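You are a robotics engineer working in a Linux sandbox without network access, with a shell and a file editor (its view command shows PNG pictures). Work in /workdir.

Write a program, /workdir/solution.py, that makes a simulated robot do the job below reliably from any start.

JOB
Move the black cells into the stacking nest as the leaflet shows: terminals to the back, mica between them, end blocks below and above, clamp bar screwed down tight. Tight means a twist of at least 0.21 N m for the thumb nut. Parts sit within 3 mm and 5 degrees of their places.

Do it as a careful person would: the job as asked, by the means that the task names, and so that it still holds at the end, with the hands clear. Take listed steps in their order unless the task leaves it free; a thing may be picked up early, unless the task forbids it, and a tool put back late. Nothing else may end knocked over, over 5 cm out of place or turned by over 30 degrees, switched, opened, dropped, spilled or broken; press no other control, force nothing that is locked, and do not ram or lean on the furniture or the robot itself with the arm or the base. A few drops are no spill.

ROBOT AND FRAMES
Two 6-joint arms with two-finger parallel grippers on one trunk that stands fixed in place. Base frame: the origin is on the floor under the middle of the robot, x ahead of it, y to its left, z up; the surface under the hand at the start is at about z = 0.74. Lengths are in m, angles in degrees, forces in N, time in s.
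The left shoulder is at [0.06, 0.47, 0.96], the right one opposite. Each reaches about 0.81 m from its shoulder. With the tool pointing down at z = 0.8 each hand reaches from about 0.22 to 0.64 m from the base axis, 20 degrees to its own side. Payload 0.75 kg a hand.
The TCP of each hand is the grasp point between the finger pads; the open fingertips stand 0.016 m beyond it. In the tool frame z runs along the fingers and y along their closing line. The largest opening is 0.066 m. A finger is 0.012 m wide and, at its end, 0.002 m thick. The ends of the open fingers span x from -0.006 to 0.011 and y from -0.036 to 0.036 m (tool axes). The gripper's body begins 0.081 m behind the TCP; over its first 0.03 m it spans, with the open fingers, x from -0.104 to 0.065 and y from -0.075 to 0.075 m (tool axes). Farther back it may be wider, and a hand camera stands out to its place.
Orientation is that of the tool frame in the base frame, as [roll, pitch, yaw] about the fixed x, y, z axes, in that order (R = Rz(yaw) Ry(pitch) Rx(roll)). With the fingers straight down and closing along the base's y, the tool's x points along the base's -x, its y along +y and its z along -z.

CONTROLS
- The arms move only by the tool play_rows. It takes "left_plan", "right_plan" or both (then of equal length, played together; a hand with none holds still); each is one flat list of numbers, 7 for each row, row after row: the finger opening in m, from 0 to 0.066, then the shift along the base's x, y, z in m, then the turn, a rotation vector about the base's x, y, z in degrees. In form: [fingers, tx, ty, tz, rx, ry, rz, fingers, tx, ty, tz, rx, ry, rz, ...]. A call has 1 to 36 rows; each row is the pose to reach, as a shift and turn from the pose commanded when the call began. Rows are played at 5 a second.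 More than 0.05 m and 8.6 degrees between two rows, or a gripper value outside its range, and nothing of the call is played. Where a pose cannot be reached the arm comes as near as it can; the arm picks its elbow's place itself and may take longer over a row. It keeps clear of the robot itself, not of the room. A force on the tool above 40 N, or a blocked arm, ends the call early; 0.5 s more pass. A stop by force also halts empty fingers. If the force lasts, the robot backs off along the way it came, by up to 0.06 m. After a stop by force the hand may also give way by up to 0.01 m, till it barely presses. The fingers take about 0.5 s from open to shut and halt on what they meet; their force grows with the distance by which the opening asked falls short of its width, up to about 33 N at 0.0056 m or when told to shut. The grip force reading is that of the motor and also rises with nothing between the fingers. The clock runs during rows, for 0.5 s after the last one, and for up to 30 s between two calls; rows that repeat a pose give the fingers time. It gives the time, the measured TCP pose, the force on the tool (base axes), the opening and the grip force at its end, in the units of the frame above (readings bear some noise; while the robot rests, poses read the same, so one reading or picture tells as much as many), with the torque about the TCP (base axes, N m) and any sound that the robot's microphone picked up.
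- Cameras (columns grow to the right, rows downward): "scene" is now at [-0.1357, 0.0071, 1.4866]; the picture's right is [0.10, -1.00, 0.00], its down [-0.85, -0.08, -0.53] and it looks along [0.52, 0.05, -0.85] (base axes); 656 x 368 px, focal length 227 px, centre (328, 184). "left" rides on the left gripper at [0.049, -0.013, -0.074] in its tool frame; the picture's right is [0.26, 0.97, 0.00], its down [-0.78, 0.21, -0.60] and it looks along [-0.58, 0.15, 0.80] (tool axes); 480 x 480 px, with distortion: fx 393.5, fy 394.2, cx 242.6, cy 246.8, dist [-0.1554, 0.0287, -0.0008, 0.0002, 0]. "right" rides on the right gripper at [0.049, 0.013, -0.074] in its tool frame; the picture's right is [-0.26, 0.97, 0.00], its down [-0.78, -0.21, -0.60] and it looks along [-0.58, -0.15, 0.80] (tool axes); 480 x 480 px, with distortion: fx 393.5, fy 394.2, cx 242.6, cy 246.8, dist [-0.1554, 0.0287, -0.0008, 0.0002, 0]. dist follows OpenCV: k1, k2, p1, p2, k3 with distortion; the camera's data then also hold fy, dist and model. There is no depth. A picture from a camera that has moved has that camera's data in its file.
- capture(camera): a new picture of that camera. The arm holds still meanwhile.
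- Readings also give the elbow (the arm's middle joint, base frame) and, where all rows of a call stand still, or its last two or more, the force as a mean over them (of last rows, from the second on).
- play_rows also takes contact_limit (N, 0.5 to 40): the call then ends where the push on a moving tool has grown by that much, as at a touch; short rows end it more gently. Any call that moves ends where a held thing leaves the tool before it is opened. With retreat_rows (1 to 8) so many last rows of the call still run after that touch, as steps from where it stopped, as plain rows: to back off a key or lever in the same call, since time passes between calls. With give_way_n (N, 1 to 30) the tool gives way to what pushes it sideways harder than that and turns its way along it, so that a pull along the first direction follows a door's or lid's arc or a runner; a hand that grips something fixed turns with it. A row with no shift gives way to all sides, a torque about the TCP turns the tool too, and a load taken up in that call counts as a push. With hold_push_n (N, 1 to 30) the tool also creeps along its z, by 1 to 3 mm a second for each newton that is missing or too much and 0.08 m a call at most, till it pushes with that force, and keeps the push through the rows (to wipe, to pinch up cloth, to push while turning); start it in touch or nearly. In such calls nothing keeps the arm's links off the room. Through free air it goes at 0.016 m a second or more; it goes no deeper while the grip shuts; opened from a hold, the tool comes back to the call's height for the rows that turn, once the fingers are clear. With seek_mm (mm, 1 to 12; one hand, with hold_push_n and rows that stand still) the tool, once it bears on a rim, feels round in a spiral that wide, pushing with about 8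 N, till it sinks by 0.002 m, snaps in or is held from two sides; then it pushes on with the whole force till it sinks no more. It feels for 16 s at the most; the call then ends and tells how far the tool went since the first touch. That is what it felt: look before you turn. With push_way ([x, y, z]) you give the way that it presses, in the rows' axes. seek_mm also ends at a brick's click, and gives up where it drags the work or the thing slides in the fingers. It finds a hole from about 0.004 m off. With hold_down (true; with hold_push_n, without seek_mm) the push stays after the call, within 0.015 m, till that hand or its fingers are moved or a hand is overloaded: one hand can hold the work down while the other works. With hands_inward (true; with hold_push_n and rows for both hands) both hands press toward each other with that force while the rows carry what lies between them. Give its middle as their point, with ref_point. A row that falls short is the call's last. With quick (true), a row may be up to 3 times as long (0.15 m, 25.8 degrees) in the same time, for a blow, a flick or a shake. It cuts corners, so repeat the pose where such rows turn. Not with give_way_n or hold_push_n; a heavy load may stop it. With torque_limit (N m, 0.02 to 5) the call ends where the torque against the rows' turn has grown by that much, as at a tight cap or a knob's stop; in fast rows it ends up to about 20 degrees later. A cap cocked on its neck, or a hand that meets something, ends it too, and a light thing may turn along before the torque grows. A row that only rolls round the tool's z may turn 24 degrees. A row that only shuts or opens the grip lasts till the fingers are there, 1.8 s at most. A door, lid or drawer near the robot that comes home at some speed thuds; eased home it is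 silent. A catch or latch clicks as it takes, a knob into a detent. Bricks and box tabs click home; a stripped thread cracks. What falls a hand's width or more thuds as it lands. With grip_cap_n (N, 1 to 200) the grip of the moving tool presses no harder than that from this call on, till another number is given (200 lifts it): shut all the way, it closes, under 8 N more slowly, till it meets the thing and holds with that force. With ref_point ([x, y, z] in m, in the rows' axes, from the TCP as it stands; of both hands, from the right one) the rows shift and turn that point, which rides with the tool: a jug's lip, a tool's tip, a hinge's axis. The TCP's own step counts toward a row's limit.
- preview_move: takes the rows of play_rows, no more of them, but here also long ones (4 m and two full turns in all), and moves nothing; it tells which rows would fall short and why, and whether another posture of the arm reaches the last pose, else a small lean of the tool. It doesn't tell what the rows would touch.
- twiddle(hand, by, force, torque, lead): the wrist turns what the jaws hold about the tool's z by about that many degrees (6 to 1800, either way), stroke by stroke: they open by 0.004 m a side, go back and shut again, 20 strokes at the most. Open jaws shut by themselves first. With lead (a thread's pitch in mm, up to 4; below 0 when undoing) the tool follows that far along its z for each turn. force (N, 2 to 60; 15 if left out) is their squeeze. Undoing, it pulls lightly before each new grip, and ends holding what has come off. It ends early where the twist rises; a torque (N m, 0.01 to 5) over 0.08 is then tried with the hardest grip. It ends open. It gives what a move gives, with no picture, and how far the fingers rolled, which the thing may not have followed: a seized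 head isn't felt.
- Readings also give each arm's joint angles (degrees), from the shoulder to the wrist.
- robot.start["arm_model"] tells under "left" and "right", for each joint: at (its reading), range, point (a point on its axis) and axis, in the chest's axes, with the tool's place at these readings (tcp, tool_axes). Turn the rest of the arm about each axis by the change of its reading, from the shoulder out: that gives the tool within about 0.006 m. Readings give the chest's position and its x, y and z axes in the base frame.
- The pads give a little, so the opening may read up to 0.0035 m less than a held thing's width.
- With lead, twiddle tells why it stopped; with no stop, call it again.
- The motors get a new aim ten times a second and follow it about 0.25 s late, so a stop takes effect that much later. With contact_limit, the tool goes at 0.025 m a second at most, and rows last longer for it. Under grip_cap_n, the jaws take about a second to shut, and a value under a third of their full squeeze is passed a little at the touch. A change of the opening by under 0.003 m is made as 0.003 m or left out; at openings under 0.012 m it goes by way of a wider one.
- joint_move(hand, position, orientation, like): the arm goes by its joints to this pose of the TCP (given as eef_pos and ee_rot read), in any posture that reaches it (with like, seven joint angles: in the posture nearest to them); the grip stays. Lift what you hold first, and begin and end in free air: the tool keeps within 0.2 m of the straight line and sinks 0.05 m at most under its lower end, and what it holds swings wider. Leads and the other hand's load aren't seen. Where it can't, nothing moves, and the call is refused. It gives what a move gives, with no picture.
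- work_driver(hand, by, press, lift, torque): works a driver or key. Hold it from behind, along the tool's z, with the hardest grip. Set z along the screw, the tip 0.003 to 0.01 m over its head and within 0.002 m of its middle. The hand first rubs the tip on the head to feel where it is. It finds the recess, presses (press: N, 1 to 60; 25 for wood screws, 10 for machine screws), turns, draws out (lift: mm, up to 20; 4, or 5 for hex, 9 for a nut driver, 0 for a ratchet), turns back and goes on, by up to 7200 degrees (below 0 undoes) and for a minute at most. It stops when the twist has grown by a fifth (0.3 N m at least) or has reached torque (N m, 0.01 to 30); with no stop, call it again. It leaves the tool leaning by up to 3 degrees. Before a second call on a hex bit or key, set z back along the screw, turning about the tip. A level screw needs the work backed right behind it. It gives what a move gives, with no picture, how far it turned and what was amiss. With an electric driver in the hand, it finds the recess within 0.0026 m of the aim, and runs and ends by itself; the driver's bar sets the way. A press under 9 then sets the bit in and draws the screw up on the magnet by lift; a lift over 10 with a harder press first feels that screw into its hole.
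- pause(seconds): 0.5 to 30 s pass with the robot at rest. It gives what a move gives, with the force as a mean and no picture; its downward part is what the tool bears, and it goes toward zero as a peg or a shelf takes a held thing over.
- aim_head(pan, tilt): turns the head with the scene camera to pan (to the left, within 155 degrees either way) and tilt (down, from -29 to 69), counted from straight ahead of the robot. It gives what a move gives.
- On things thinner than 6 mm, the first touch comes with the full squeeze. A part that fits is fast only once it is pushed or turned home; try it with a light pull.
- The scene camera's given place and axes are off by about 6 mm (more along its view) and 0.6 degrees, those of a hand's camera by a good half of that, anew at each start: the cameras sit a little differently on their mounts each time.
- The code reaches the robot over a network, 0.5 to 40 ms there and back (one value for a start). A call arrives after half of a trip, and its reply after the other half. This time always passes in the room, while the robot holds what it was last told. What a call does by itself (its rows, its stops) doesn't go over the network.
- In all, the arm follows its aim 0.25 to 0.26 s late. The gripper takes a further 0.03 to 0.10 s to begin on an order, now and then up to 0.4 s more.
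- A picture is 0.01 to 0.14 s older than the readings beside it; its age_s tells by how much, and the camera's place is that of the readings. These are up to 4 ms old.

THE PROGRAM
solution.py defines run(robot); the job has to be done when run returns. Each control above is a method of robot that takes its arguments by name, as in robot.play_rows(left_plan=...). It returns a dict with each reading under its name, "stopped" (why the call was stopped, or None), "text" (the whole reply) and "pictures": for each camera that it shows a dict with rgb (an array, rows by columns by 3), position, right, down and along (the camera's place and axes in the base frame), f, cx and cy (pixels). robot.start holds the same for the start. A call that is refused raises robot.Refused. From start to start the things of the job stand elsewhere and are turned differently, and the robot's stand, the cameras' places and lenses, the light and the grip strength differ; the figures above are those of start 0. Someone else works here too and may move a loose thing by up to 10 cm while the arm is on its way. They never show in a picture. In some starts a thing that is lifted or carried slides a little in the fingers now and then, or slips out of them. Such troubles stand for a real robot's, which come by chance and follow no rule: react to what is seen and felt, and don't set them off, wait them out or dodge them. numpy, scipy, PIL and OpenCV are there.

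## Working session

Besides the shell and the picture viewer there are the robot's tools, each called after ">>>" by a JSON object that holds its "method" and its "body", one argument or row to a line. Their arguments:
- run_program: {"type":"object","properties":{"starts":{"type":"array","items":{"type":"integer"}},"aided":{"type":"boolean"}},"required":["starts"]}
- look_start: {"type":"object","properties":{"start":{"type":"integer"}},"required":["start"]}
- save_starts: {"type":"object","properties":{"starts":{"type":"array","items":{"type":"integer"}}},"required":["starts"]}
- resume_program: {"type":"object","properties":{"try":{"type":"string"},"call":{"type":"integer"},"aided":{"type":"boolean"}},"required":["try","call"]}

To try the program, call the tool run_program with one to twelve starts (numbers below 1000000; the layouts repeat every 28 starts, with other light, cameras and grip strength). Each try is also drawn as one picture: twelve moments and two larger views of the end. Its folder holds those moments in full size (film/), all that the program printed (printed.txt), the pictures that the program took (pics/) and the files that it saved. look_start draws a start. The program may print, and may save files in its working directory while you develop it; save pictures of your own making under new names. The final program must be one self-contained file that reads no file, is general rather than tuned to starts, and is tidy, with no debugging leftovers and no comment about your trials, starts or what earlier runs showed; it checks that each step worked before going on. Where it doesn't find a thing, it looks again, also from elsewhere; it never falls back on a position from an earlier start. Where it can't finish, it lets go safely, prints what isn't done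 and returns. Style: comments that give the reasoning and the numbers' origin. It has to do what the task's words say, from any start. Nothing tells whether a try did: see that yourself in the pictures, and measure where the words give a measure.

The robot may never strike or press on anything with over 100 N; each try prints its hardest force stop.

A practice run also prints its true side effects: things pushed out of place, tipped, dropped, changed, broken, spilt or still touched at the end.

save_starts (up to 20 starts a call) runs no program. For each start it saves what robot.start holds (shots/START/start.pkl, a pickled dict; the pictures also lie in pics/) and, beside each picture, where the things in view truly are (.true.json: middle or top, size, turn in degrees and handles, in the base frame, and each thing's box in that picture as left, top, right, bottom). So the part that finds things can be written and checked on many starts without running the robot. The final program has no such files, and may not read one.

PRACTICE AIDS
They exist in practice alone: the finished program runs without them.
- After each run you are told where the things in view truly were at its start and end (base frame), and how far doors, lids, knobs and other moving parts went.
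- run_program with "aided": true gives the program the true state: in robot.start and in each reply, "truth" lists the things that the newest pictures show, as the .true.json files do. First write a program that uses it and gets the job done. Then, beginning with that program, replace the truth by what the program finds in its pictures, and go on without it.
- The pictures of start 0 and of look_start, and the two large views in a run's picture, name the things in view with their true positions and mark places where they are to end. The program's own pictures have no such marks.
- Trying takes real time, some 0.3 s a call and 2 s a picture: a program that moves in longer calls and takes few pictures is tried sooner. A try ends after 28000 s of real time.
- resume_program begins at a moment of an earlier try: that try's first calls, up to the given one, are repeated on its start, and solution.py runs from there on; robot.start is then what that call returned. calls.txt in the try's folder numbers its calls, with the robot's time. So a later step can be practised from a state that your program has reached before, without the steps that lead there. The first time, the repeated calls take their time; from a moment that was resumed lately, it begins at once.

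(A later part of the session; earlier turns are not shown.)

View /workdir/tmp/m1.png

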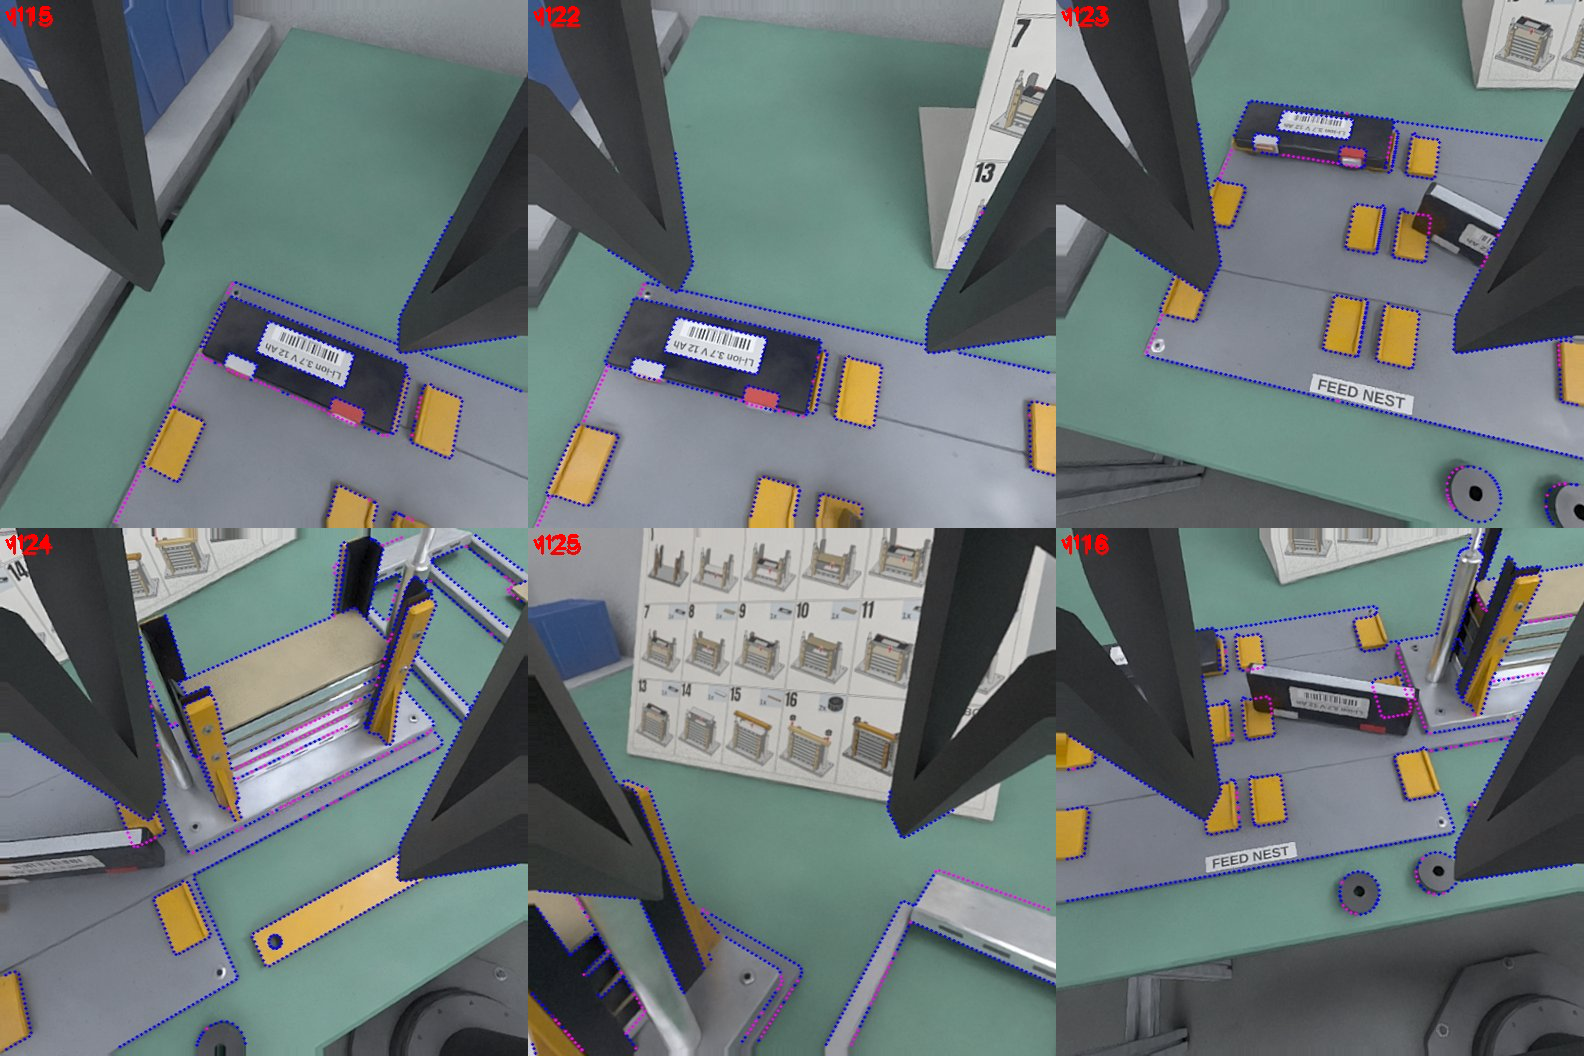

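View /workdir/tmp/m2.png

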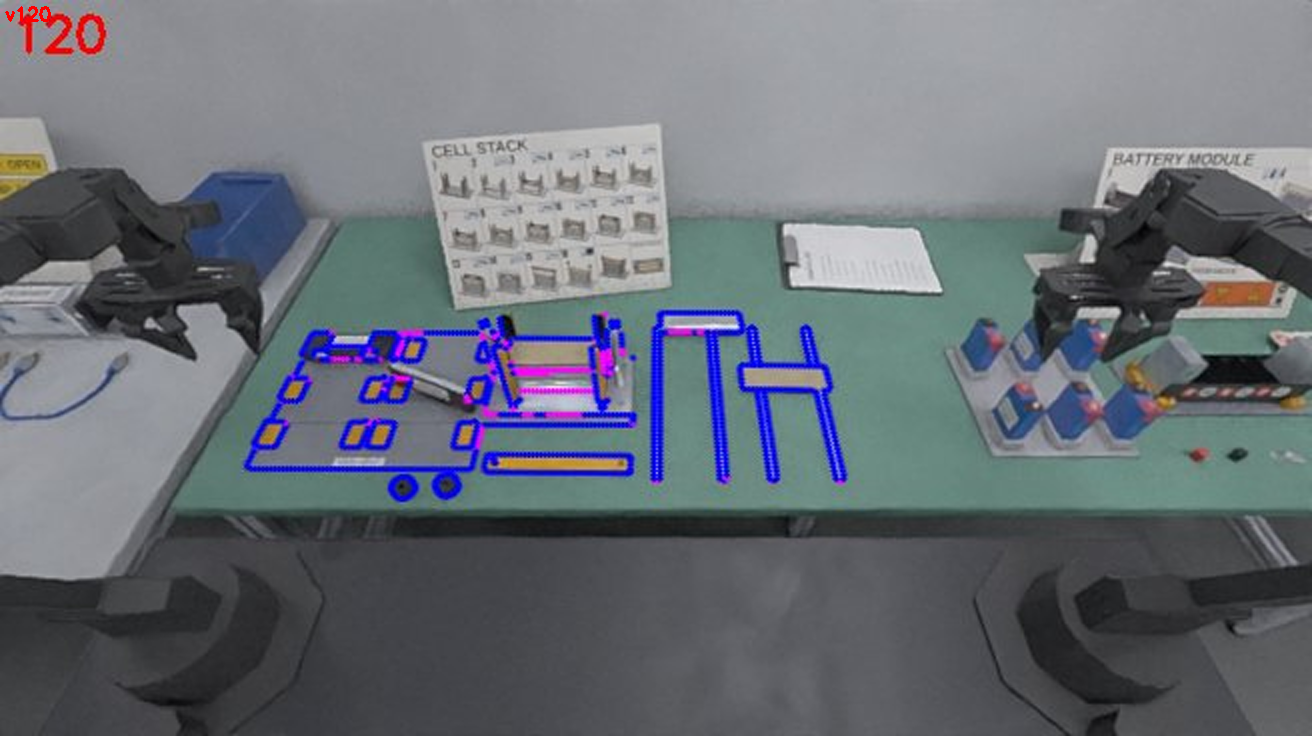

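```bash
cd /workdir; for s in 209 197 211 199; do echo == $s; grep -n "Trouble\|STOP\|caught\|SOUND" runs/048_start$s/log.txt | cut -c1-220; done
```

```text
== 209
81:Trouble: the fingers didn't get the block
227:    STOP F[-1.4, -1.0, -1.4] T[0.11, -0.02, -0.05] stopped in row 19 (right hand): the held thing left the tool; the commanded pose is now the measured one
228:Trouble: the right arm was stopped on its way: stopped in row 19 (right hand): the held thing left the tool; the commanded pose is now the measured one
540:    STOP F[-0.6, -0.7, 4.6] T[-1.29, 0.02, -0.28] stopped in row 6 (right hand): the force on the tool passed its limit at 51 N (the readings are from after the stop); the commanded pose is now the measured one
541:Trouble: the right arm was stopped on its way: stopped in row 6 (right hand): the force on the tool passed its limit at 51 N (the readings are from after the stop); the commanded pose is now the measured one
675:    STOP F[-0.7, -0.1, 0.1] T[-0.15, -0.06, -0.19] stopped in row 7 (left hand): the torque grew by the amount asked; the commanded pose is now the measured one
745:    STOP F[0.2, 0.6, 6.3] T[-0.01, 0.21, -0.23] stopped in row 19 (left hand): the torque grew by the amount asked; the commanded pose is now the measured one
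== 197
146:    caught
155:    caught
405:    caught
540:    STOP F[-2.1, 3.2, 4.7] T[-0.18, 0.23, -0.36] stopped in row 23 (left hand): the torque grew by the amount asked; the commanded pose is now the measured one
550:    STOP F[-3.3, 3.2, -1.2] T[-0.07, 0.02, 0.0] stopped in row 7 (left hand): the force on the tool passed its limit at 46 N (the readings are from after the stop); the commanded pose is now the measured one
581:    caught
620:    STOP F[1.1, 2.3, -0.9] T[-0.06, -0.29, -0.33] stopped in row 8 (right hand): the torque grew by the amount asked; the commanded pose is now the measured one
== 211
431:Trouble: no block is within reach
461:Trouble: the block can't be taken as it lies
580:    STOP F[0.0, 0.9, 1.3] T[0.0, -0.17, -0.23] stopped in row 7 (left hand): the torque grew by the amount asked; the commanded pose is now the measured one
614:    caught
658:    STOP F[-3.7, -2.2, -4.0] T[0.06, -0.22, -0.24] stopped in row 3 (right hand): the torque grew by the amount asked; the commanded pose is now the measured one
== 199
446:Trouble: no free way for the right arm
575:    STOP F[-0.5, 0.7, 3.4] T[0.13, 0.05, -0.18] stopped in row 8 (left hand): the torque grew by the amount asked; the commanded pose is now the measured one
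645:    STOP F[0.6, 1.3, -4.2] T[0.01, -0.22, -0.19] stopped in row 9 (right hand): the torque grew by the amount asked; the commanded pose is now the measured one
```

```bash
cd /workdir; cat src/j_job.py
```

```text
# ---------------------------------------------------------------------------
# The job, in the leaflet's order.
# ---------------------------------------------------------------------------
def seats(bench):
    """Each part's kind and the pose in which it is let go."""
    kinds = STACK + ["bar"]
    tops = NEST_FLOOR + np.cumsum([SIZE[kind][2] for kind in kinds])
    return ([(kind, bench.T @ shift(z=top - SIZE[kind][2] / 2)) for kind, top in zip(kinds, tops)]
            + [("nut", bench.T @ shift(0, y, NUT_SET)) for y in (STUD_Y, -STUD_Y)])


def next_seat(bench, kind):
    return [seat for other, seat in seats(bench) if other == kind][sum(p.placed and p.kind == kind for p in bench.parts)]


def sits(part, kind, seat):
    """Whether the part is in this seat. Guides and studs hold it much closer than a picture tells."""
    if kind == "nut":                   # it may be anywhere on the thread
        seat = raised(seat, np.clip(part.T[2, 3] - seat[2, 3], NUT_HOME - NUT_SET, 0))
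    steps = [between(seat @ turn("z", yaw), part.T) / spread([4, 4, 4.5], [6, 6, 10]) for yaw in TURNS[kind]]
    return part.kind == kind and abs(np.array(steps)).max(1).min() < 1


def check_seat(bench, part, kind, seat):
    """Look whether a part in the nest is in this seat. If it only hangs cocked over it, it is pressed down."""
    for presses in range(3):
        if not look_closely(bench, part):
            raise Trouble(f"the {part.kind} doesn't show in the nest")
        right_way = part.kind == kind and (kind != "cell" or part.T[:3, 0] @ seat[:3, 0] > 0)
        cocked = bench.guided(part, part.T) and 0.2 < abs(part.T[2, 0]) < 0.8
        if not (right_way and cocked and presses < 2 and press_down(bench, part)):
            return sits(part, kind, seat)


def bring(bench, parts, to_seat=True):
    """Bring one of these like parts to its seat, laying it down on the way where that is needed; or only lay it down."""
    kind = parts[0].kind
    seat = next_seat(bench, kind)
    for tries in range(4):
        plan = Plan(bench, kind, seat)
        arm = take(bench, plan, parts)
        part = arm.held
        if to_seat:
            set_in(bench, plan, arm, tries)
        if not arm.held:
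            part.placed = part.share > 0.45 and sits(part, kind, seat) or check_seat(bench, part, kind, seat)
        else:
            lay_down(bench, plan, arm)
        if part.placed or not to_seat:
            return
        parts = [part]
    raise Trouble(f"the {kind} didn't get to its seat")


def next_step(bench):
    """Do what comes next, by what is known of the bench. Returns False when nothing is left to do."""
    places = seats(bench)
    placed = [part for part in bench.parts if part.placed]
    slack = [part for part in placed if part.kind == "nut" and not part.tight]
    if slack:
        screw_down(bench, slack[0])
        return True
    if len(placed) == len(places):
        return False
    kind, seat = places[len(placed)]
    for part in bench.loose():
        if bench.in_the_nest(part):     # it has slipped, or was let go and hangs
            part.placed = check_seat(bench, part, kind, seat)
            if not part.placed:
                bring(bench, [part], part.kind == kind)
            return True
    # A nut behind the nest is only within reach over the empty nest, so it is brought to the front first.
    behind = [nut for nut in bench.loose("nut") if apply(inv(bench.T), nut.T[:3, 3])[0] > 0]
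    if behind and not placed:
        bring(bench, behind, to_seat=False)
    elif bench.loose(kind):
        bring(bench, bench.loose(kind))
    else:
        raise Trouble(f"no {kind} is to be found")
    return True


def get_clear(bench):
    """After a trouble: rise, and lay down what is still held."""
    for arm in bench.arms:
        if arm.parked:
            continue
        part = arm.held
        if not holds(arm):
            if part:                    # a move stops where the part leaves the hand, so it is first looked for under it
                arm.held, part.T = None, bench.resting(part, raised(arm.tool @ part.T, -HOVER))
            arm.fingers(max(arm.opening + 10 * MM, 40 * MM), 3)
        if bench.rise(arm, 40 * MM):    # the shoulder alone lifts the hand off whatever it rests on
            arm.follow([arm.q - (0, 3, 0, 0, 0, 0)], pace=0.5, free=False)
        if arm.held:
            look_at_held(bench, arm, unsure=True)
            lay_down(bench, Plan(bench, part.kind, next_seat(bench, part.kind)), arm)


def run(robot):
    robot = Counting(robot)  # DEV
    bench, troubles, shaken = Bench(robot), 0, False
    if RESUME: bench = restore(robot, RESUME)  # DEV
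    while troubles < 25:
        try:
            if bench.T is None:
                find_bench(bench)
                find_parts(bench, anew=False)
            elif shaken:
                get_clear(bench)
                find_parts(bench, anew=True)
            shaken = False
            checkpoint(bench, str(sum(part.placed for part in bench.parts)))  # DEV
            if STOP(bench): break  # DEV
            if not next_step(bench):
                break
        except (Trouble, robot.Refused) as trouble:
            print("Trouble:", trouble)
            troubles, shaken = troubles + 1, True
    dump()  # DEV
    try:
        if shaken and bench.T is not None:
            get_clear(bench)
        for arm in bench.arms:
            bench.park(arm)
    except (Trouble, robot.Refused) as trouble:
        print("Trouble:", trouble)
    left = [kind for kind, count in WANTED.items() if sum(part.kind == kind and part.placed for part in bench.parts) < count]
    if left or sum(part.tight for part in bench.parts) < 2:
        print("Not done: the nuts aren't both tight." + "".join(f" A {kind} isn't in place." for kind in left))
    else:
        print("Done: the stack is built and clamped.")
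```

```bash
cd /workdir; sed -n 62,82p runs/048_start209/log.txt | cut -c1-200; echo ...; sed -n 520,545p runs/048_start209/log.txt | cut -c1-200; echo ======; sed -n 520,556p runs/048_start197/log.txt | cut -c1-200
```

```text
        fit 29 29 [-175.2, 37.9, 9.1, 0.0, 0.0, 0.0] gain 29 True
      candidate nut [-169.  -60.] 0 0.86
        fit 28 28 [-165.1, -57.9, 9.0, -0.0, -0.0, -0.0] gain 28 True
  look0 c6 scene fix 403/473 d=[-4.3 -0.2  5.4 -0.  -0.1  0. ]
  look1 c8 right fix 522/648 d=[ 5.1 -2.6  0.2 -0.5 -0.2 -2.8]
  look2 c11 left fix 312/358 d=[ 9.6  1.1  2.3 -2.2  4.2 -1.5]
  look3 c13 left fix 107/131 d=[ 0.  -2.1 -1.2 -0.3  0.  -0.2] | 139/174 d=[ 7.5  2.1 -2.1 -0.8 -5.9  0. ]
  look4 c15 left fix 471/571 d=[ 1.3  2.1  0.9  0.2 -0.2  0.1] | 19/28 d=[ 5.8  0.3  0.  -0.2  0.2 -0.1]
  look5 c18 right fix 245/306 d=[-1.9  0.6 -0.5  0.1  0.1  0. ] | 100/100 d=[ 2.5 -1.4 -0.4  0.4  0.5 -0.5]
    missing []
CHECKPOINT 0 call 18 t=48.5,51.3 cpu=14
  look6 c22 left fix 80/105 d=[-0.5 -0.5  0.2  0.2  0.3 -0.3] | 117/122 d=[ 0.8 -4.1 -1.6  1.2 -0.4  0.6]
    take block left lean30.0 tilt0.0 yaw0.0 x0.0 al-47.9 d-0.8 off [ 3.  29.  28.   6.9  0.2  0.6]
  look7 c24 left fix 81/119 d=[-0.3 -0.2 -0.2 -0.   0.1 -0. ] | 111/113 d=[-0.1  0.5  0.4 -0.3  0.  -0.2]
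    take block left lean30.0 tilt0.0 yaw0.0 x0.0 al-48.0 d-3.8 off [ 2.2  3.4 17.1  1.1  0.5  0.1]
  look8 c28 left fix 80/119 d=[-0.1 -0.2 -0.2 -0.   0.  -0. ] | 112/115 d=[ 0.   0.3  0.1  0.   0.2 -0.2]
    take block left lean30.0 tilt0.0 yaw0.0 x-0.0 al-48.0 d-4.0 off [ 0.4  0.2 18.3  0.1  0.   0.3]
    at grip [-0.7 -0.1  0.4  0.3 -0.2  0.1] touch False F[-2.5, 6.3, 4.6] T[0.13, -0.07, 0.08] 
    opening 0.0654 23.3
Trouble: the fingers didn't get the block
      head cell [-96.9, 207.3, 22.2, 0.1, -2.1, -0.3] 71 75
...
      lower [-0.1 -0.5  2.8 -0.4 -0.5  0.1] F[1.2, -2.8, 0.0] T[0.07, 0.05, 0.0] 
      lower [ 0.2 -0.  -0.1  0.  -0.1  0. ] F[-1.7, 1.6, -1.9] T[-0.09, -0.08, -0.02] 
    release [0.1, -0.9, 127.0, -0.1, -0.1, -0.0] F[-1.7, 1.6, -1.9] T[-0.09, -0.08, -0.02]  room [12.] [-47.9  48.2  58.7   4.8  69.2  39.6]
  look143 c503 left fix 574/616 d=[ 0.   0.3  0.1 -0.   0.  -0. ] | 214/264 d=[-0.3  0.3 -1.1  0.   0.8 -0. ]
    rests [-0.3, 0.3, 124.9, 0.0, 0.8, -0.0] 0.8
CHECKPOINT 12 call 504 t=1002.8,919.2 cpu=246
  look144 c507 right fix 133/190 d=[-0.5 -0.1 -0.6 -0.1  0.1 -0.1] | 48/62 d=[-0.8  1.3 -0.   0.   0.2 -0.3]
    take block right lean-40.0 tilt0.0 yaw-6.7 x0.8 al-60.0 d0.8 off [ 6.6 48.2 35.2  0.1 14.   2.9]
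  look145 c509 right fix 48/52 d=[ 0.2 -0.3  0.2  0.1 -0.1  0. ] | 143/149 d=[-0.  -2.4 -1.  -0.6 -0.2  0.2]
    take block right lean-40.0 tilt0.0 yaw-6.7 x0.8 al-60.0 d-2.3 off [ 1.8  2.8 23.6  0.7  0.   0.1]
  look146 c511 right fix 46/51 d=[ 0.1 -0.  -0.3  0.2  0.  -0.1] | 135/146 d=[ 0.2  0.4 -0.6 -0.2 -0.2 -0.1]
    take block right lean-40.0 tilt0.0 yaw-6.7 x0.8 al-60.0 d-2.8 off [ 0.3  1.3 20.   0.4  0.2  0.1]
    at grip [ 1.2  0.7  1.1  0.4 -0.5 -0.3] touch True F[-4.3, -2.7, 3.1] T[-0.07, 0.1, 0.09] 
    opening 0.0524 22.9
  look147 c515 right fix 48/49 d=[-0.4  0.1 -0.2 -0.   0.1  0. ] | 139/148 d=[-1.9 -3.1  4.5  3.5 -1.7 -0.2]
    held lean-50.3 tilt-2.1 yaw-2.8 x0.1 al-60.7 d1.5 at [182.4, -120.0, 20.6, -10.2, 2.8, -7.9] 0.0521
    to seat inf [0. 0. 0. 0. 0.] fall 0
    lay block [-60.0, -385.0, 16.0, -0.0, 0.0, -0.0] [2.9]
  look148 c517 right fix 55/86 d=[-0.9  0.5 -0.3 -0.   0.1  0.2] | 135/138 d=[-6.1  0.3  4.  -0.5 -7.1 -0.4]
    held lean-65.4 tilt0.5 yaw0.2 x-0.0 al-61.4 d1.2 at [-53.7, -387.8, 31.7, -15.3, -3.0, -2.6] 0.0517
    STOP F[-0.6, -0.7, 4.6] T[-1.29, 0.02, -0.28] stopped in row 6 (right hand): the force on the tool passed its limit at 51 N (the readings are from after the stop); the commanded pose is now the me
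Trouble: the right arm was stopped on its way: stopped in row 6 (right hand): the force on the tool passed its limit at 51 N (the readings are from after the stop); the commanded pose is now the measu
  look149 c521 right fix 213/265 d=[ 0.3  0.2  0.5 -0.1 -0.1 -0.1] | 109/120 d=[0.2 0.  0.8 0.3 0.1 0.7]
    held lean-65.8 tilt0.6 yaw0.2 x-0.1 al-68.0 d1.4 at [-44.8, -384.2, 78.0, -3.6, 0.2, -2.3] 0.0517
    lay block [189.7, -116.6, -25.5, -25.3, -0.8, -10.5] [inf]
  look150 c523 right fix 31/31 d=[-0.5  0.  -0.6 -0.   0.1  0.1] | 133/139 d=[11.3  0.3 -9.9  0.1 12.5  0.4]
======
    stroke 2 0 F[-10.5, 5.8, -0.5] T[-0.02, -0.07, 0.09]  [ 0.5 -0.1 -0.3] 22 22
    stroke 3 0 F[-7.6, 3.7, -0.1] T[0.02, 0.02, 0.06]  [-0.2 -0.5 -0.1] 22 22
    stroke 4 0 F[-4.9, 0.4, 0.4] T[0.1, 0.01, 0.11]  [-1.5 -2.3 -0.2] 22 22
  look147 c508 left fix 156/177 d=[ 0.1 -0.2  0.3 -0.  -0.  -0. ] | 52/84 d=[ 0.   0.1  0.  -0.   0.   0. ]
    nut [0.0, 97.1, 171.5, -0.0, 0.0, 0.0] 0.5842696629213483
    stroke 5 0 F[-7.9, 2.1, -1.0] T[0.06, 0.05, 0.08]  [-0.5 -1.4 -0.2] 22 22
    stroke 6 0 F[-8.0, 3.6, 0.0] T[0.02, 0.01, 0.1]  [-1.  -1.4 -0. ] 22 22
    stroke 7 0 F[-7.4, 2.4, -1.3] T[-0.02, -0.01, 0.09]  [-0.3 -0.2 -0.1] 22 22
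    stroke 8 0 F[-8.6, 4.9, 1.2] T[0.1, 0.1, 0.06]  [-0.2 -0.7  0. ] 22 22
  look148 c526 left fix 161/183 d=[ 0.1  0.2 -0.2  0.   0.   0.1] | 61/80 d=[-0. -0. -0. -0. -0.  0.]
    nut [-0.0, 97.0, 169.7, -0.0, -0.0, 0.0] 0.7176470588235294
    stroke 9 0 F[-5.9, 2.0, -1.7] T[0.04, 0.02, 0.11]  [-0.6 -0.8 -0.2] 22 22
    stroke 10 0 F[-7.1, 2.7, 0.5] T[0.04, 0.03, 0.11]  [-0.3 -1.  -0.1] 22 22
    stroke 11 0 F[-8.7, 3.8, -1.6] T[0.03, 0.01, 0.09]  [ 0.  -0.5 -0.2] 22 22
    stroke 12 0 F[-5.8, 2.6, 1.2] T[0.12, 0.1, 0.1]  [-0.5 -1.6 -0.2] 22 22
  look149 c543 left fix 156/180 d=[ 0.4  0.  -0.3 -0.  -0.   0. ] | 71/85 d=[-0.1 -0.1 -0.1  0.  -0.   0. ]
    nut [-0.1, 96.9, 167.7, 0.0, -0.0, 0.0] 0.7888888888888889
    stroke 13 0 F[-7.2, 4.6, -0.1] T[-0.05, -0.21, 0.08]  [-0.4 -1.1 -0. ] 22 22
    stroke 14 0 F[-7.9, 3.8, 0.3] T[0.07, 0.0, 0.08]  [0.8 0.4 0. ] 22 22
    stroke 15 0 F[-7.3, 3.2, -0.6] T[0.09, 0.01, 0.12]  [ 1.2  0.9 -0.3] 22 22
    STOP F[-2.1, 3.2, 4.7] T[-0.18, 0.23, -0.36] stopped in row 23 (left hand): the torque grew by the amount asked; the commanded pose is now the measured one
    stroke 16 0 F[-7.2, 4.8, 1.8] T[0.13, -0.22, 0.18]  [ 0.5  1.  -0.7] 15 22
  look150 c563 left fix 153/175 d=[-0.3 -0.2  0.1  0.1  0.  -0.1] | 64/81 d=[ 0.   0.2 -0.1 -0.   0.1  0. ]
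    nut [0.0, 97.2, 165.9, -0.0, 0.1, 0.0] 0.7441860465116279
    stroke 17 5 F[-24.3, 17.2, 9.0] T[0.29, 0.16, 0.18]  [-8.6  5.7 -1.2] 10 22
  look151 c570 left fix 156/174 d=[-0.2  0.  -0.2  0.   0.  -0. ] | 67/81 d=[ 0.   0.2  0.  -0.   0.1  0. ]
    nut [0.0, 97.2, 165.9, -0.0, 0.1, 0.0] 0.7790697674418605
    stroke 18 4 F[-24.6, 17.5, 9.8] T[0.33, 0.14, 0.2]  [-9.9  5.7 -1.2] 10 22
  look152 c577 left fix 173/205 d=[ 0.1 -0.1  0.5 -0.  -0.1  0. ] | 64/79 d=[ 0.   0.1  0.2 -0.   0.  -0. ]
    nut [0.0, 97.1, 166.1, -0.0, 0.0, -0.0] 0.7619047619047619
    STOP F[-3.3, 3.2, -1.2] T[-0.07, 0.02, 0.0] stopped in row 7 (left hand): the force on the tool passed its limit at 46 N (the readings are from after the stop); the commanded pose is now the measu
    stroke 19 3 F[3.8, -4.3, -1.1] T[0.09, 0.05, 0.0]  [-15.8   7.5  -8.2] 8 22
  look153 c587 left fix 152/166 d=[-0.4  0.2 -0.4  0.1  0.1 -0.1] | 65/83 d=[ 0.   0.2 -0.2 -0.   0.   0. ]
    nut [0.0, 97.2, 165.9, -0.0, 0.1, 0.0] 0.7386363636363636
    stroke 20 2 F[-7.2, 4.6, 3.8] T[0.21, 0.09, 0.34]  [-4.8  2.  -1.5] 10 22
  look154 c595 left fix 163/198 d=[ 0.5  0.1  0.1 -0.1  0.   0. ] | 58/82 d=[-0.  -0.1  0.1  0.  -0.   0. ]
    nut [-0.0, 96.9, 166.0, 0.0, -0.0, 0.0] 0.6666666666666666
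```

```bash
cd /workdir; cat src/i_screw.py
```

```text
# ---------------------------------------------------------------------------
# Screwing a nut down: stroke by stroke, the hand turning about the stud.
# ---------------------------------------------------------------------------
NUT_SET, NUT_HOME = 174.5 * MM, 166 * MM                # height of a nut's middle on the stud's end, and on the bar
PITCH = 1.25 * MM                       # M8
TIGHT, WRIST_FRICTION = 0.21, 0.07      # N m; the second is what a turn in free air reads
STROKE_STEP = 6                         # degrees between the poses of a stroke
NUT_JAWS = 44 * MM


def stroke_for(bench, nut):
    """The arm and its grips along the longest clockwise stroke, of half a turn at most, that it can make with ease."""
    best = (-np.inf, None, None)
    for arm, lean in itertools.product(bench.arms, range(-45, 46, 3)):
        grips = make_grips("nut", [0], [lean], [0], skews=range(540, 0, -STROKE_STEP))[0]
        tools = pose(nut.T[:3, 3]) @ grips
        cost = np.maximum(*(strain(bench, arm, raised(tools, h), bench.obstacles(nut), NUT_JAWS) for h in (0, 15 * MM)))
        for count in range(7, 32, 4):
            worst = np.lib.stride_tricks.sliding_window_view(cost, count).max(1)
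            merit, first = np.log(count) - worst.min() - 0.01 * abs(lean), worst.argmin()
            if merit > best[0]:
                best = (merit, arm, grips[first:first + count])
    if best[1] is None:
        raise Trouble("a nut on its stud is out of reach")
    return best[1:]


def screw_down(bench, nut):
    """Turn a nut that sits on its stud down on the bar, and tighten it."""
    _, y, z = apply(inv(bench.T), nut.T[:3, 3])
    nut.T = bench.T @ shift(0, np.sign(y) * STUD_Y, z)
    arm, grips = stroke_for(bench, nut)

    def tools(some, height=0.0):
        return raised(pose(nut.T[:3, 3]) @ grips[some], height)

    def look():
        """Measure how far down the nut is; in all other ways the stud holds it."""
        before, nut.sd = nut.T, spread([0.3, 0.3, 2], 0.2)
        bench.look(arm, nut)
        say('nut', rel(bench, nut.T), nut.share)  # DEV
        nut.T = raised(before, nut.T[2, 3] - before[2, 3])

    def expect(there):
        if not there:
            nut.placed = False
            raise Trouble("a nut isn't on its stud")

    bench.use(arm)
    for height in (25 * MM, 15 * MM):
        come_over(bench, arm, tools(0, height), NUT_JAWS)
        look()
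    expect(nut.share > 0.3)
    firm, twists = 0, []                # how many strokes of the final tightening are left, and what they have read
    for n in range(int(1.5 * (NUT_SET - NUT_HOME) / PITCH * 360 / STROKE_STEP / (len(grips) - 1)) + 12):
        check(arm.settle(tools(0), spread([1.2, 1.2, 2.2], 2), pace=0.5), "reaching for a nut")
        arm.fingers(0.0, 3)
        expect(abs(arm.opening - nut.size[0]) < 5 * MM)
        # The hand bears down by a millimetre, so that the thread takes.
        gripped, path = apply(arm.tool, TIP), arm.angles(tools(slice(1, None), min(arm.tool[2, 3] - tools(0)[2, 3], 2 * MM) - MM))
        if not firm:
            stopped = arm.follow(path, free=False, torque_limit=TIGHT + 0.04)
        elif firm > 1:
            # The pads slip round the nut at 0.3 to 0.5 N m, so this can't strip the thread. Brisk strokes get the most out of them.
            stopped = arm.follow(path[:10], pace=2, free=False, quick=True)
        else:                           # by single steps over one of the nut's twelve corners, to read the twist that it holds
            for q in path[:7]:
                check(arm.follow(q[None], pace=0.3, free=False), "tightening a nut")
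                twists.append(arm.reply[arm.name + "_torque"][2])
            stopped, nut.tight = None, sorted(twists)[-2] > TIGHT + WRIST_FRICTION
            say('twists', twists)  # DEV
        # On a nut that has come home one pad may slip and the other roll the hand off sideways.
        held_up = stopped or np.linalg.norm(apply(arm.tool, TIP) - gripped) > 7 * MM
        reached = np.linalg.norm(arm.angles(tools(slice(None))) - arm.q, axis=1).argmin()
        say('stroke', n, firm, force(arm)[:80], (apply(arm.tool, TIP) - gripped) * 1000, reached, len(path))  # DEV
        arm.fingers(NUT_JAWS, 2)
        if nut.tight:
            break
        nut.T = raised(nut.T, -PITCH * STROKE_STEP * reached / 360 * (not firm))
        if held_up:
            check(bench.rise(arm, 15 * MM), "leaving a nut")
        check(arm.follow(arm.angles(tools(slice(reached, None, -1), 15 * MM if held_up else MM))), "turning back")
        if held_up or n % 4 == 0:
            look()
        if firm:
            firm -= 1
        elif held_up and nut.T[2, 3] < BENCH_Z + NUT_HOME + 2.5 * MM:   # higher up it is cocked, or the hand is off its axis
            firm = 5
    check(bench.rise(arm, 20 * MM), "leaving a nut")
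    if not nut.tight:
        raise Trouble("a nut doesn't get tight")
```

```bash
cd /workdir; cat src/g_plan.py; sed -n 1,53p src/c_shapes.py
```

```text
# ---------------------------------------------------------------------------
# Planning: which arm takes which part how, and whether it has to lay it down on
# the way, for the other arm or for a better grip. Each choice has a cost; one
# more lift costs LIFT, and what can't be done costs infinitely much.
# ---------------------------------------------------------------------------
LIFT = 1.2
HOVER = 30 * MM                         # the hand comes straight down from this far above
PRESS = 4 * MM                          # a finger aimed this far into a part presses on it with some 10 N
TURNS = {"cell": [0], "mica": [0, 180], "block": [0, 180], "bar": [0, 180], "nut": range(0, 360, 15)}
LEANS = range(-57, 58, 3)
FALL = 56 * MM                          # the most that a slab is left to slide down between the guides
# A slab's greatest tilt about its long axis, at the guides' rim and low down. A thick slab gets
# wider as it tilts: a block then catches on the rim, and a cell wedges from 9 degrees on.
MOST_TILT = {"cell": (4, 6), "block": (4, 10), "mica": (14, 14)}
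DEPTH = {"cell": -4 * MM, "block": -4 * MM, "mica": -4 * MM, "bar": -2 * MM, "nut": 0.0}   # of the finger ends


def jaws_for(kind):
    """The opening that passes a part's sides; a cell's terminals stand out by 4 mm."""
    return min(0.066, SIZE[kind][0] + 16 * MM)


def make_grips(kind, yaws, leans, alongs, tilts=(0,), skews=(0,), rises=(0,)):
    """Poses of the tool in a part's frame, and their costs.

    A lean about the closing line keeps the pads flat on the part's sides; tilt and skew don't."""
    yaw, lean, along, tilt, skew, rise = np.array(list(itertools.product(yaws, leans, alongs, tilts, skews, rises)), float).T
    down = np.array([[0, 1, 0], [1, 0, 0], [0, 0, -1.0]])
    R = turns("z", skew) @ turns("y", tilt) @ turns("z", yaw) @ turns("x", -lean) @ down
    depth = DEPTH[kind] + rise * MM - SIZE[kind][0] / 2 * np.tan(np.radians(abs(tilt)))
    weight = 0.1 if kind == "mica" else 0.6             # a heavy part held off its middle may swing down
    cost = weight * (along / 50) ** 2 + 0.3 * (lean / 45) ** 2 + 0.3 * abs(tilt) + 0.15 * abs(skew) * (kind != "nut")
    across = 2 * MM * (abs(along) > 15) * (kind == "cell")     # over a terminal a cell's middle is that much farther back
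    if kind != "nut":                   # fingers that both lean and are skewed are to be centred where they pass its top
        fingers = (turns("z", skew + yaw) @ turns("x", -lean) @ down)[:, :, 2]
        across = across - min(8 * MM, SIZE[kind][2]) * fingers[:, 0] / fingers[:, 2]
    return poses(np.c_[across, along * MM, depth] - R @ TIP, R), cost


def squared(grips):
    """The grips that come out of these when the pads have turned the part square to them."""
    R = grips[:, :3, :3]
    axis = np.cross(R[:, :, 1], np.c_[np.sign(R[:, 0, 1]), np.zeros((len(R), 2))])
    R = Rotation.from_rotvec(axis / np.sinc(np.arcsin(np.linalg.norm(axis, axis=1)) / np.pi)[:, None]).as_matrix() @ R
    return poses(grips[:, :3, 3] + (grips[:, :3, :3] - R) @ TIP, R)


def grips_for(kind, awkward=False):
    if kind == "nut":
        if awkward:
            return make_grips(kind, (0, 180), LEANS, [0], (-8, -4, 0, 4, 8), range(0, 180, 4), (0, 3.5))
        return make_grips(kind, (0, 180), LEANS, [0], [0], range(0, 180, 6))
    if awkward:                         # at a skew of more than 20 degrees the leaning fingers no longer pass a slab's sides
        return make_grips(kind, (0, 180), range(-60, 61, 5), range(-60, 61, 15), range(-20, 21, 5), np.linspace(-20, 20, 7))
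    return make_grips(kind, (0, 180), LEANS, range(-60, 61, 6))


def tip_corners(opening):
    return np.array([(x * MM, s * opening / 2, TIP[2], 1) for s in (-1, 1) for x in (-1, 4, 9)]).T


def strain(bench, arm, T, obstacles, opening):
    """The cost of tool poses: it rises as the elbow gets straight or the room gets tight."""
    q = arm.angles(T)
    cost = np.full(len(q), np.inf)
    left = 0.5 if arm.held else 1.0     # a grip never comes out quite as planned, so it may use up half of the margins
    some = np.flatnonzero(((q > LOWEST + left * SPARE) & (q < HIGHEST - left * SPARE)).all(1))
    for chunk in np.array_split(some, len(some) // 1000 + 1):
        if len(chunk):
            room = bench.room(arm, q[chunk], obstacles, opening, far=10 * MM)
            short = np.maximum([(10 * MM - room) / (7 * MM), (32 - q[chunk, 2]) / 15, (q[chunk, 1] - 73) / 8], 0)
            cost[chunk] = np.where(room > left * 2.5 * MM, (short ** 2).sum(0), np.inf)
    return cost


def reach_for(bench, arm, part, T, grips):
    """The costs of holding a part that lies at T by these grips, and the tool's poses.

    Where the finger ends would meet what is under them, the tool stays that much higher."""
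    tools, cost = T @ grips, np.full(len(grips), np.inf)
    some = np.flatnonzero(arm.angles(tools)[:, 2] > LOWEST[2])
    if not len(some):
        return cost, tools
    obstacles, opening = bench.obstacles(part), jaws_for(part.kind)
    ends = (tools[some] @ np.c_[tip_corners(opening + 3 * MM), tip_corners(part.size[0])])[:, :3].transpose(0, 2, 1)
    lift = np.maximum((obstacles.widened(3 * MM).top(ends) - ends[..., 2]).max(1), 0)
    tools[some, 2, 3] += lift
    # How far the higher finger reaches down the part's side.
    heights = (inv(T) @ tools[some] @ tip_corners(part.size[0]))[:, 2].reshape(-1, 2, 3)
    bite = part.size[2] / 2 - (0.75 * heights.min(2) + 0.25 * heights.max(2)).max(1)
    firm = (bite > 1.5 * MM) | (part is arm.held)
    some, bite = some[firm], bite[firm]
    enough = min(8 * MM, part.size[2] + 2 * MM)
    cost[some] = 3 * np.maximum(1 - bite / enough, 0) ** 2 + np.maximum(
        *(strain(bench, arm, raised(tools[some], h), obstacles, opening) for h in (0, HOVER)))
    return cost, tools


def pokes(bench, arm, point, obstacles, asides=(0,), rolls=(0, 180)):
    """The costs of pressing on a point with the shut fingers, and the tool's poses. It leans about toward the shoulder."""
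    aside, lean, roll = np.array(list(itertools.product(asides, range(0, 56, 5), rolls))).T
    R = turns("z", bearing(point - arm.shoulder) + aside) @ turns("y", 180 - lean) @ turns("z", roll)
    tools = poses(point - R @ TIP, R)
    return np.maximum(*(strain(bench, arm, raised(tools, h), obstacles, 0.0) for h in (-PRESS, HOVER))), tools


class Plan:
    """The ways by which a part gets to its seat, the pose in which it is to end."""

    def __init__(self, bench, kind, seat):
        self.bench, self.kind, self.seat = bench, kind, seat
        self.grips, self.effort = grips_for(kind)
        self.direct, self.spot_costs = {}, {}
        for arm in bench.arms:
            # A grip comes out some millimetres and degrees off, so its neighbours' costs count too.
            cost = self.to_seat(arm, self.grips)[0]
            worst = maximum_filter(cost.reshape(2, len(LEANS), -1), (1, 3, 3)).ravel()
            self.direct[arm] = 0.5 * cost + 0.5 * np.minimum(worst, cost + 2 * LIFT)

    def to_seat(self, arm, grips):
        """For each grip: the cost of lowering the part to its seat, its angles on the way, and the height where it is let go.

        Where the arm doesn't reach all the way down, a slab goes between the guides at a slant, which leans the hand
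        toward its shoulder: tilted, or sloping along its length. It slides down the last bit."""
        best, angles, falls = np.full(len(grips), np.inf), np.zeros((len(grips), 5)), np.zeros(len(grips))
        slopes, shares = ((0, 8, 16), (0, 0.5, 1)) if len(grips) > 1 else (range(-8, 17, 4), (0, 0.25, 0.5, 0.75, 1))
        slants = [(-share * MOST_TILT[self.kind][0], -arm.side * high, -share * MOST_TILT[self.kind][1], -arm.side * low)
                  for share in shares for low, high in itertools.combinations_with_replacement(slopes, 2) if self.kind in STACK]
        for group in ([(0, 0, 0, 0)], slants):
            ways = np.array([(*slant, yaw) for slant in group for yaw in TURNS[self.kind]], float).reshape(-1, 5)
            n, way = np.divmod(np.arange(len(grips) * len(ways)), max(len(ways), 1))
            cost, fall = self.lowering(arm, grips[n], ways[way], best[n])
            for k in np.argsort(cost)[:np.isfinite(cost).sum()][::-1]:
                best[n[k]], angles[n[k]], falls[n[k]] = cost[k], ways[way[k]], fall[k]
        return best, angles, falls

    def over_seat(self, angles, height):
        """The part's poses at a height over its seat, for rows of tilt and slope at the rim, the same low down, and yaw."""
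        angles = np.atleast_2d(angles)
        share = np.clip(1 + (self.seat[2, 3] + height - BENCH_Z - GUIDE_TOP) / (55 * MM), 0, 1)
        tilt, slope = (share * angles[:, :2] + (1 - share) * angles[:, 2:4]).T
        # The lower end of a sloping slab comes in first; it keeps farther from its guides, as it is out of the camera's sight.
        return self.seat @ poses(np.outer(share * slope, (0, 0.15 * MM, 0)) + (0, 0, height),
                                 turns("x", slope) @ turns("y", tilt) @ turns("z", angles[:, 4]))

    def lowering(self, arm, grips, angles, bound):
        """The cost, where it is under the bound, and the part's last height, for rows of a grip and the part's angles."""
        size, slab = SIZE[self.kind], self.kind in STACK
        obstacles, opening = self.bench.obstacles(*self.bench.loose()), size[0] + 10 * MM
        # Where the camera looks flatter than 30 degrees, the part hides the nest from it.
        sight = (self.over_seat(angles, 1.0) @ grips @ arm.mount)[:, 2, 2]
        awkward = (np.clip((np.degrees(np.arccos(-sight)) - 60) / 14, 0, 1.4) ** 2
                   + abs(angles[:, :4]) @ (0.03, 0.02, 0.03 + 8 * size[2], 0.04) + 0.3 * angles[:, :4].any(1))
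        best, worst, falls = np.full(len(grips), np.inf), np.zeros(len(grips)), np.zeros(len(grips))
        some, most = np.flatnonzero(awkward < bound), FALL * slab
        entry = self.bench.T[2, 3] + (GUIDE_TOP if slab else STUD_TOP) + size[2] / 2 + 10 * MM - self.seat[2, 3]
        for height in np.r_[np.arange(entry, most + 5 * MM, -12 * MM), np.arange(most, -MM, -4 * MM)] + MM:
            if not len(some):
                break
            T = self.over_seat(angles[some], height)
            ends = inv(self.seat) @ T @ grips[some] @ tip_corners(size[0])
            lift, squeeze = np.zeros((2, len(some)))
            if slab:                    # corners and finger ends stay above the layer beneath, the fingers between the guides
                lowest = np.minimum(height - abs(T[:, 2, :3]) @ size / 2, ends[:, 2].min(1))
                lift, room = np.maximum(MM - size[2] / 2 - lowest, 0), GUIDE_Y - abs(ends[:, 1]).max(1)
                squeeze = np.where(room > 4 * MM, np.maximum((12 * MM - room) / (6 * MM), 0) ** 2, np.inf)
            T[:, 2, 3] += lift
            # A hand that rubs on a guide is worse than some more millimetres of sliding.
            worst[some] = np.maximum(worst[some], 2.5 * strain(self.bench, arm, T @ grips[some], obstacles, opening) + squeeze)
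            fall = (height + lift - MM) / (25 * MM)
            cost = worst[some] + awkward[some] + fall + fall ** 2
            better = (cost < np.minimum(best, bound)[some]) & (height < most + 2 * MM)
            best[some[better]], falls[some[better]] = cost[better], (height + lift)[better]
            some = some[(worst[some] + awkward[some] < np.minimum(best, bound)[some]) & (lift < MM / 10)]
        return best, falls

    def spots(self, part):
        """Free places to lay the part down, and the costs from there on."""
        if part not in self.spot_costs:
            places = [(-110, y, 0) for y in (-50, 0, 40)] + [(-185, y, 0) for y in range(-120, 301, 30)]
            if self.kind != "nut":
                places += [(x, y, 16) for x, y in POCKETS] + [(x, y, 10) for x in range(-140, 61, 40) for y in (-195, -210, -385)]
            places = [(self.bench.T @ shift(*np.array(place) * MM), None) for place in places]
            if self.kind in STACK:      # the clamp bar lies where both hands reach; it makes a stand, though a narrow one
                places += [(upright(bar.T) @ shift(0, y * MM, bar.size[2] / 2), bar) for y in (-80, -40, 0, 36)
                           for bar in self.bench.loose("bar") if bar.T[2, 2] > 0.999 and bar.T[2, 3] < BENCH_Z + 10 * MM]
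            self.spot_costs[part] = []
            for T, stand in places:
                T = raised(T, part.size[2] / 2)
                if gaps(T, part.boxes, self.bench.obstacles(part, stand, fixed=False))[0] < (22 if self.kind == "nut" else 7) * MM:
                    continue
                for yaw in (0, 180) if self.kind == "cell" else (0,):
                    costs = [np.inf]
                    for arm, direct in self.direct.items():
                        some = np.flatnonzero(np.isfinite(direct))
                        some = some[np.argsort(direct[some] + self.effort[some])[:300]]
                        if len(some):
                            there = reach_for(self.bench, arm, part, T @ turn("z", yaw), self.grips[some])[0]
                            costs.append((there + direct[some] + self.effort[some]).min())
                    if np.isfinite(min(costs)):
                        cost = LIFT + min(costs) + (stand is not None)
                        self.spot_costs[part] += [(cost, T @ turn("z", yaw + t)) for t in TURNS[self.kind]]
            self.spot_costs[part].sort(key=lambda spot: spot[0])
        return self.spot_costs[part]

    def to_spot(self, arm, part, grips):
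        """For each grip: the cost of the way through the best place to lay the part down, and the tool's pose there."""
        best, tools = np.full(len(grips), np.inf), np.tile(np.eye(4), (len(grips), 1, 1))
        for onward, T in self.spots(part):
            some = np.flatnonzero(best > onward + 0.3)
            if len(some):
                cost, there = reach_for(self.bench, arm, part, T, grips[some])
                better = cost + onward < best[some]
                best[some[better]], tools[some[better]] = cost[better] + onward, there[better]
        return best, tools

    def choose(self, parts, arms, near=None):
        """The cheapest way to begin: (cost, part, arm, grip).

        Detours and awkward grips are only looked at where nothing cheaper is left. near: the tool's pose, if it is there already."""
        best = (np.inf, None, None, None)
        for least, awkward, detour in ((0, False, False), (LIFT + 0.3, False, True), (LIFT + 1.5, True, True)):
            for part, arm in itertools.product(parts, arms):
                if best[0] < least:
                    return best
                grips, effort = grips_for(self.kind, True) if awkward else (self.grips, self.effort)
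                cost, tools = reach_for(self.bench, arm, part, part.T, grips)
                cost += effort
                for other, tried in part.tried:     # what hasn't led to the seat before is the less likely to do so now
                    cost += 1.5 * (other == arm.name) * (abs(grips - tried)[:, :3] < (0.12, 0.12, 0.12, 10 * MM)).all((1, 2))
                if near is not None:
                    cost += 2 * np.linalg.norm(tools[:, :3, :3] - near[:3, :3], axis=(1, 2))
                if detour:
                    cost[np.argsort(cost)[200:]] = np.inf
                    some = np.flatnonzero(np.isfinite(cost))
                    if len(some):
                        held = grips[some] if self.kind == "nut" else squared(grips[some])
                        cost[some] += np.minimum(self.to_spot(arm, part, held)[0], self.to_seat(arm, held)[0])
                else:
                    cost += self.direct[arm]
                if cost.min() < best[0]:
                    best = (cost.min(), part, arm, grips[cost.argmin()])
        return best

    def towing(self, parts):
        """The best way to drag one of these parts into reach: (cost, part, arm, the tool's pose on it, the tool's shift, its last pose).

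        The shut fingers press on its nearer end; the other end trails behind, so that the part also turns toward the arm."""
        best = (np.inf, None, None, None, None, None)
        oblong = self.kind != "nut"
        grips, effort = grips_for(self.kind, oblong)
        grips, effort = grips[effort < 3], effort[effort < 3]       # afterwards a slightly awkward grip has to do
        for part, arm in itertools.product(parts, self.bench.arms):
            obstacles, end = self.bench.obstacles(part), np.sign(apply(inv(part.T), arm.shoulder)[1]) * part.size[1]
            ends = [(0, 0.33 * end * oblong, part.size[2] / 2), (0, -0.5 * end, 0)]
            ease, tools = pokes(self.bench, arm, apply(part.T, ends[0]), obstacles)
            for way in range(0, 360, 15) if np.isfinite(ease).any() else ():
                T, step = part.T, turn("z", way)[:3, 0] * 10 * MM
                for n in range(1, 13):
                    head, tail = apply(T, ends)
                    T = pose(step) @ about(head, turn("z", bearing(head + step - tail) - bearing(head - tail))) @ T
                    if gaps(raised(T, 3 * MM), part.boxes.widened(min(n, 5) * MM), obstacles)[0] < 0:
                        break
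                    if n % 3 == 0:
                        cost = (np.maximum(ease, strain(self.bench, arm, pose(n * step) @ tools, obstacles, 0.0)) + 0.05 * n
                                + (reach_for(self.bench, arm, part, T, grips)[0] + effort).min())
                        if cost.min() < best[0]:
                            best = (cost.min(), part, arm, tools[cost.argmin()], n * step, T)
        return best


# ---------------------------------------------------------------------------
# Shapes, in mm, as measured in close pictures. The bench frame has its origin
# on the bench under the nest's middle, x to the back and y to the left. A part
# has its origin in its middle, x across it (a cell's terminals at +x), y along.
# ---------------------------------------------------------------------------
BENCH_Z = 0.74
NEST_FLOOR = 22 * MM
GUIDE_Y, GUIDE_TOP = 63.4 * MM, 151 * MM    # where the corner guides begin, and their height
STUD_Y, STUD_TOP = 97 * MM, 171 * MM
RAILS = (-160, -260, -335, -435)
POCKETS = [(x, y) for y in (207, 380) for x in (-97, -7, 83)]
SIZE = {kind: np.array(size) * MM for kind, size in {
    "block": (52, 148, 12), "cell": (52, 148, 14), "mica": (52, 148, 3), "bar": (24, 220, 12),
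    "nut": (30, 30, 18)}.items()}
STACK = ["block"] + ["cell", "mica"] * 5 + ["cell", "block"]


def fixture_solids():
    """Nest, feed plate with its pockets, and rails."""
    solids = [box((-69, 69), (-121, 123), (0, 8.6), "grey"), box((-152, 129), (123, 462), (0, 8.6), "grey"),
              box((-55, 55), (-117, 117), (8.6, 22.2), "metal")]
    for sx, sy in itertools.product((-1, 1), repeat=2):
        # A corner guide: two liners that leave 54 x 150 mm and flare at the top, a post and its gusset.
        side = [(x, y, z) for y in (63.4, 79.5) for x, z in ((27, 22), (32.2, 22), (32.2, 150.7), (30, 150.7), (27, 144))]
        end = [(x, y, z) for x in (16.4, 26.5) for y, z in ((74.7, 22), (79.8, 22), (79.8, 150.7), (77.6, 150.7), (74.7, 144))]
        post = list(itertools.product((32.2, 38.3), (63.5, 79.2), (22, 147.2)))
        gusset = [(x, y, z) for y in (69, 74) for x, z in ((38.3, 22), (53.8, 22), (38.3, 85))]
        solids += [Solid(np.array(points) * (sx, sy, 1) * MM, stuff)
                   for points, stuff in ((side, "black"), (end, "black"), (post, "orange"), (gusset, "orange"))]
    for y in (-96.9, 96.9):
        solids += [cylinder(0, y, 8.5, (22, 144.3), "metal"), cylinder(0, y, 3.7, (144.3, 171), "metal")]
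    for (x, y), s in itertools.product(POCKETS, (-1, 1)):
        solids += [box((x - 21.8, x + 21.2), (y + s * 52.8, y + s * 79.5), (8.6, 16), "orange"),
                   box((x - 21.8, x + 21.2), (y + s * 75.9, y + s * 79.5), (16, 20), "orange")]
    return solids + [box((-169.5, 144.5), (y - 4.5, y + 4.5), (0, 10), "metal") for y in RAILS]


FIXTURE = fixture_solids()
BENCH = [box((-220, 280), (-520, 520), (-30, -4), "green", False)]     # drawn low, so as not to hide a part fitted too low
SOLIDS = {
    "cell": [box((-26, 26), (-74, 74), (-7, 7), "black"), box((-18.4, 8.3), (-35.3, 35.3), (6, 7.1), "white"),
             box((17, 27), (30, 54), (-7, 7.1), "red"), box((17, 27), (-54, -30), (-7, 7.1), "white"),
             box((-26.2, -25), (-72, 72), (-5.5, 5.5), "grey")],
    "mica": [box((-26, 26), (-74, 74), (-1.5, 1.5), "tan")],
    "block": [box((-26, 26), (-74, 74), (-6, 6), "metal")],
    "bar": [box((-12, 12), (-110, 110), (-6, 6), "orange")]
           + [cylinder(0, y, 4.6, (5, 6.05), "bore", sides=12) for y in (-96.9, 96.9)],
    "nut": [cylinder(0, 0, 15, (-4.5, 9), "black"), cylinder(0, 0, 8.5, (-9, -4.5), "black")],
}
```

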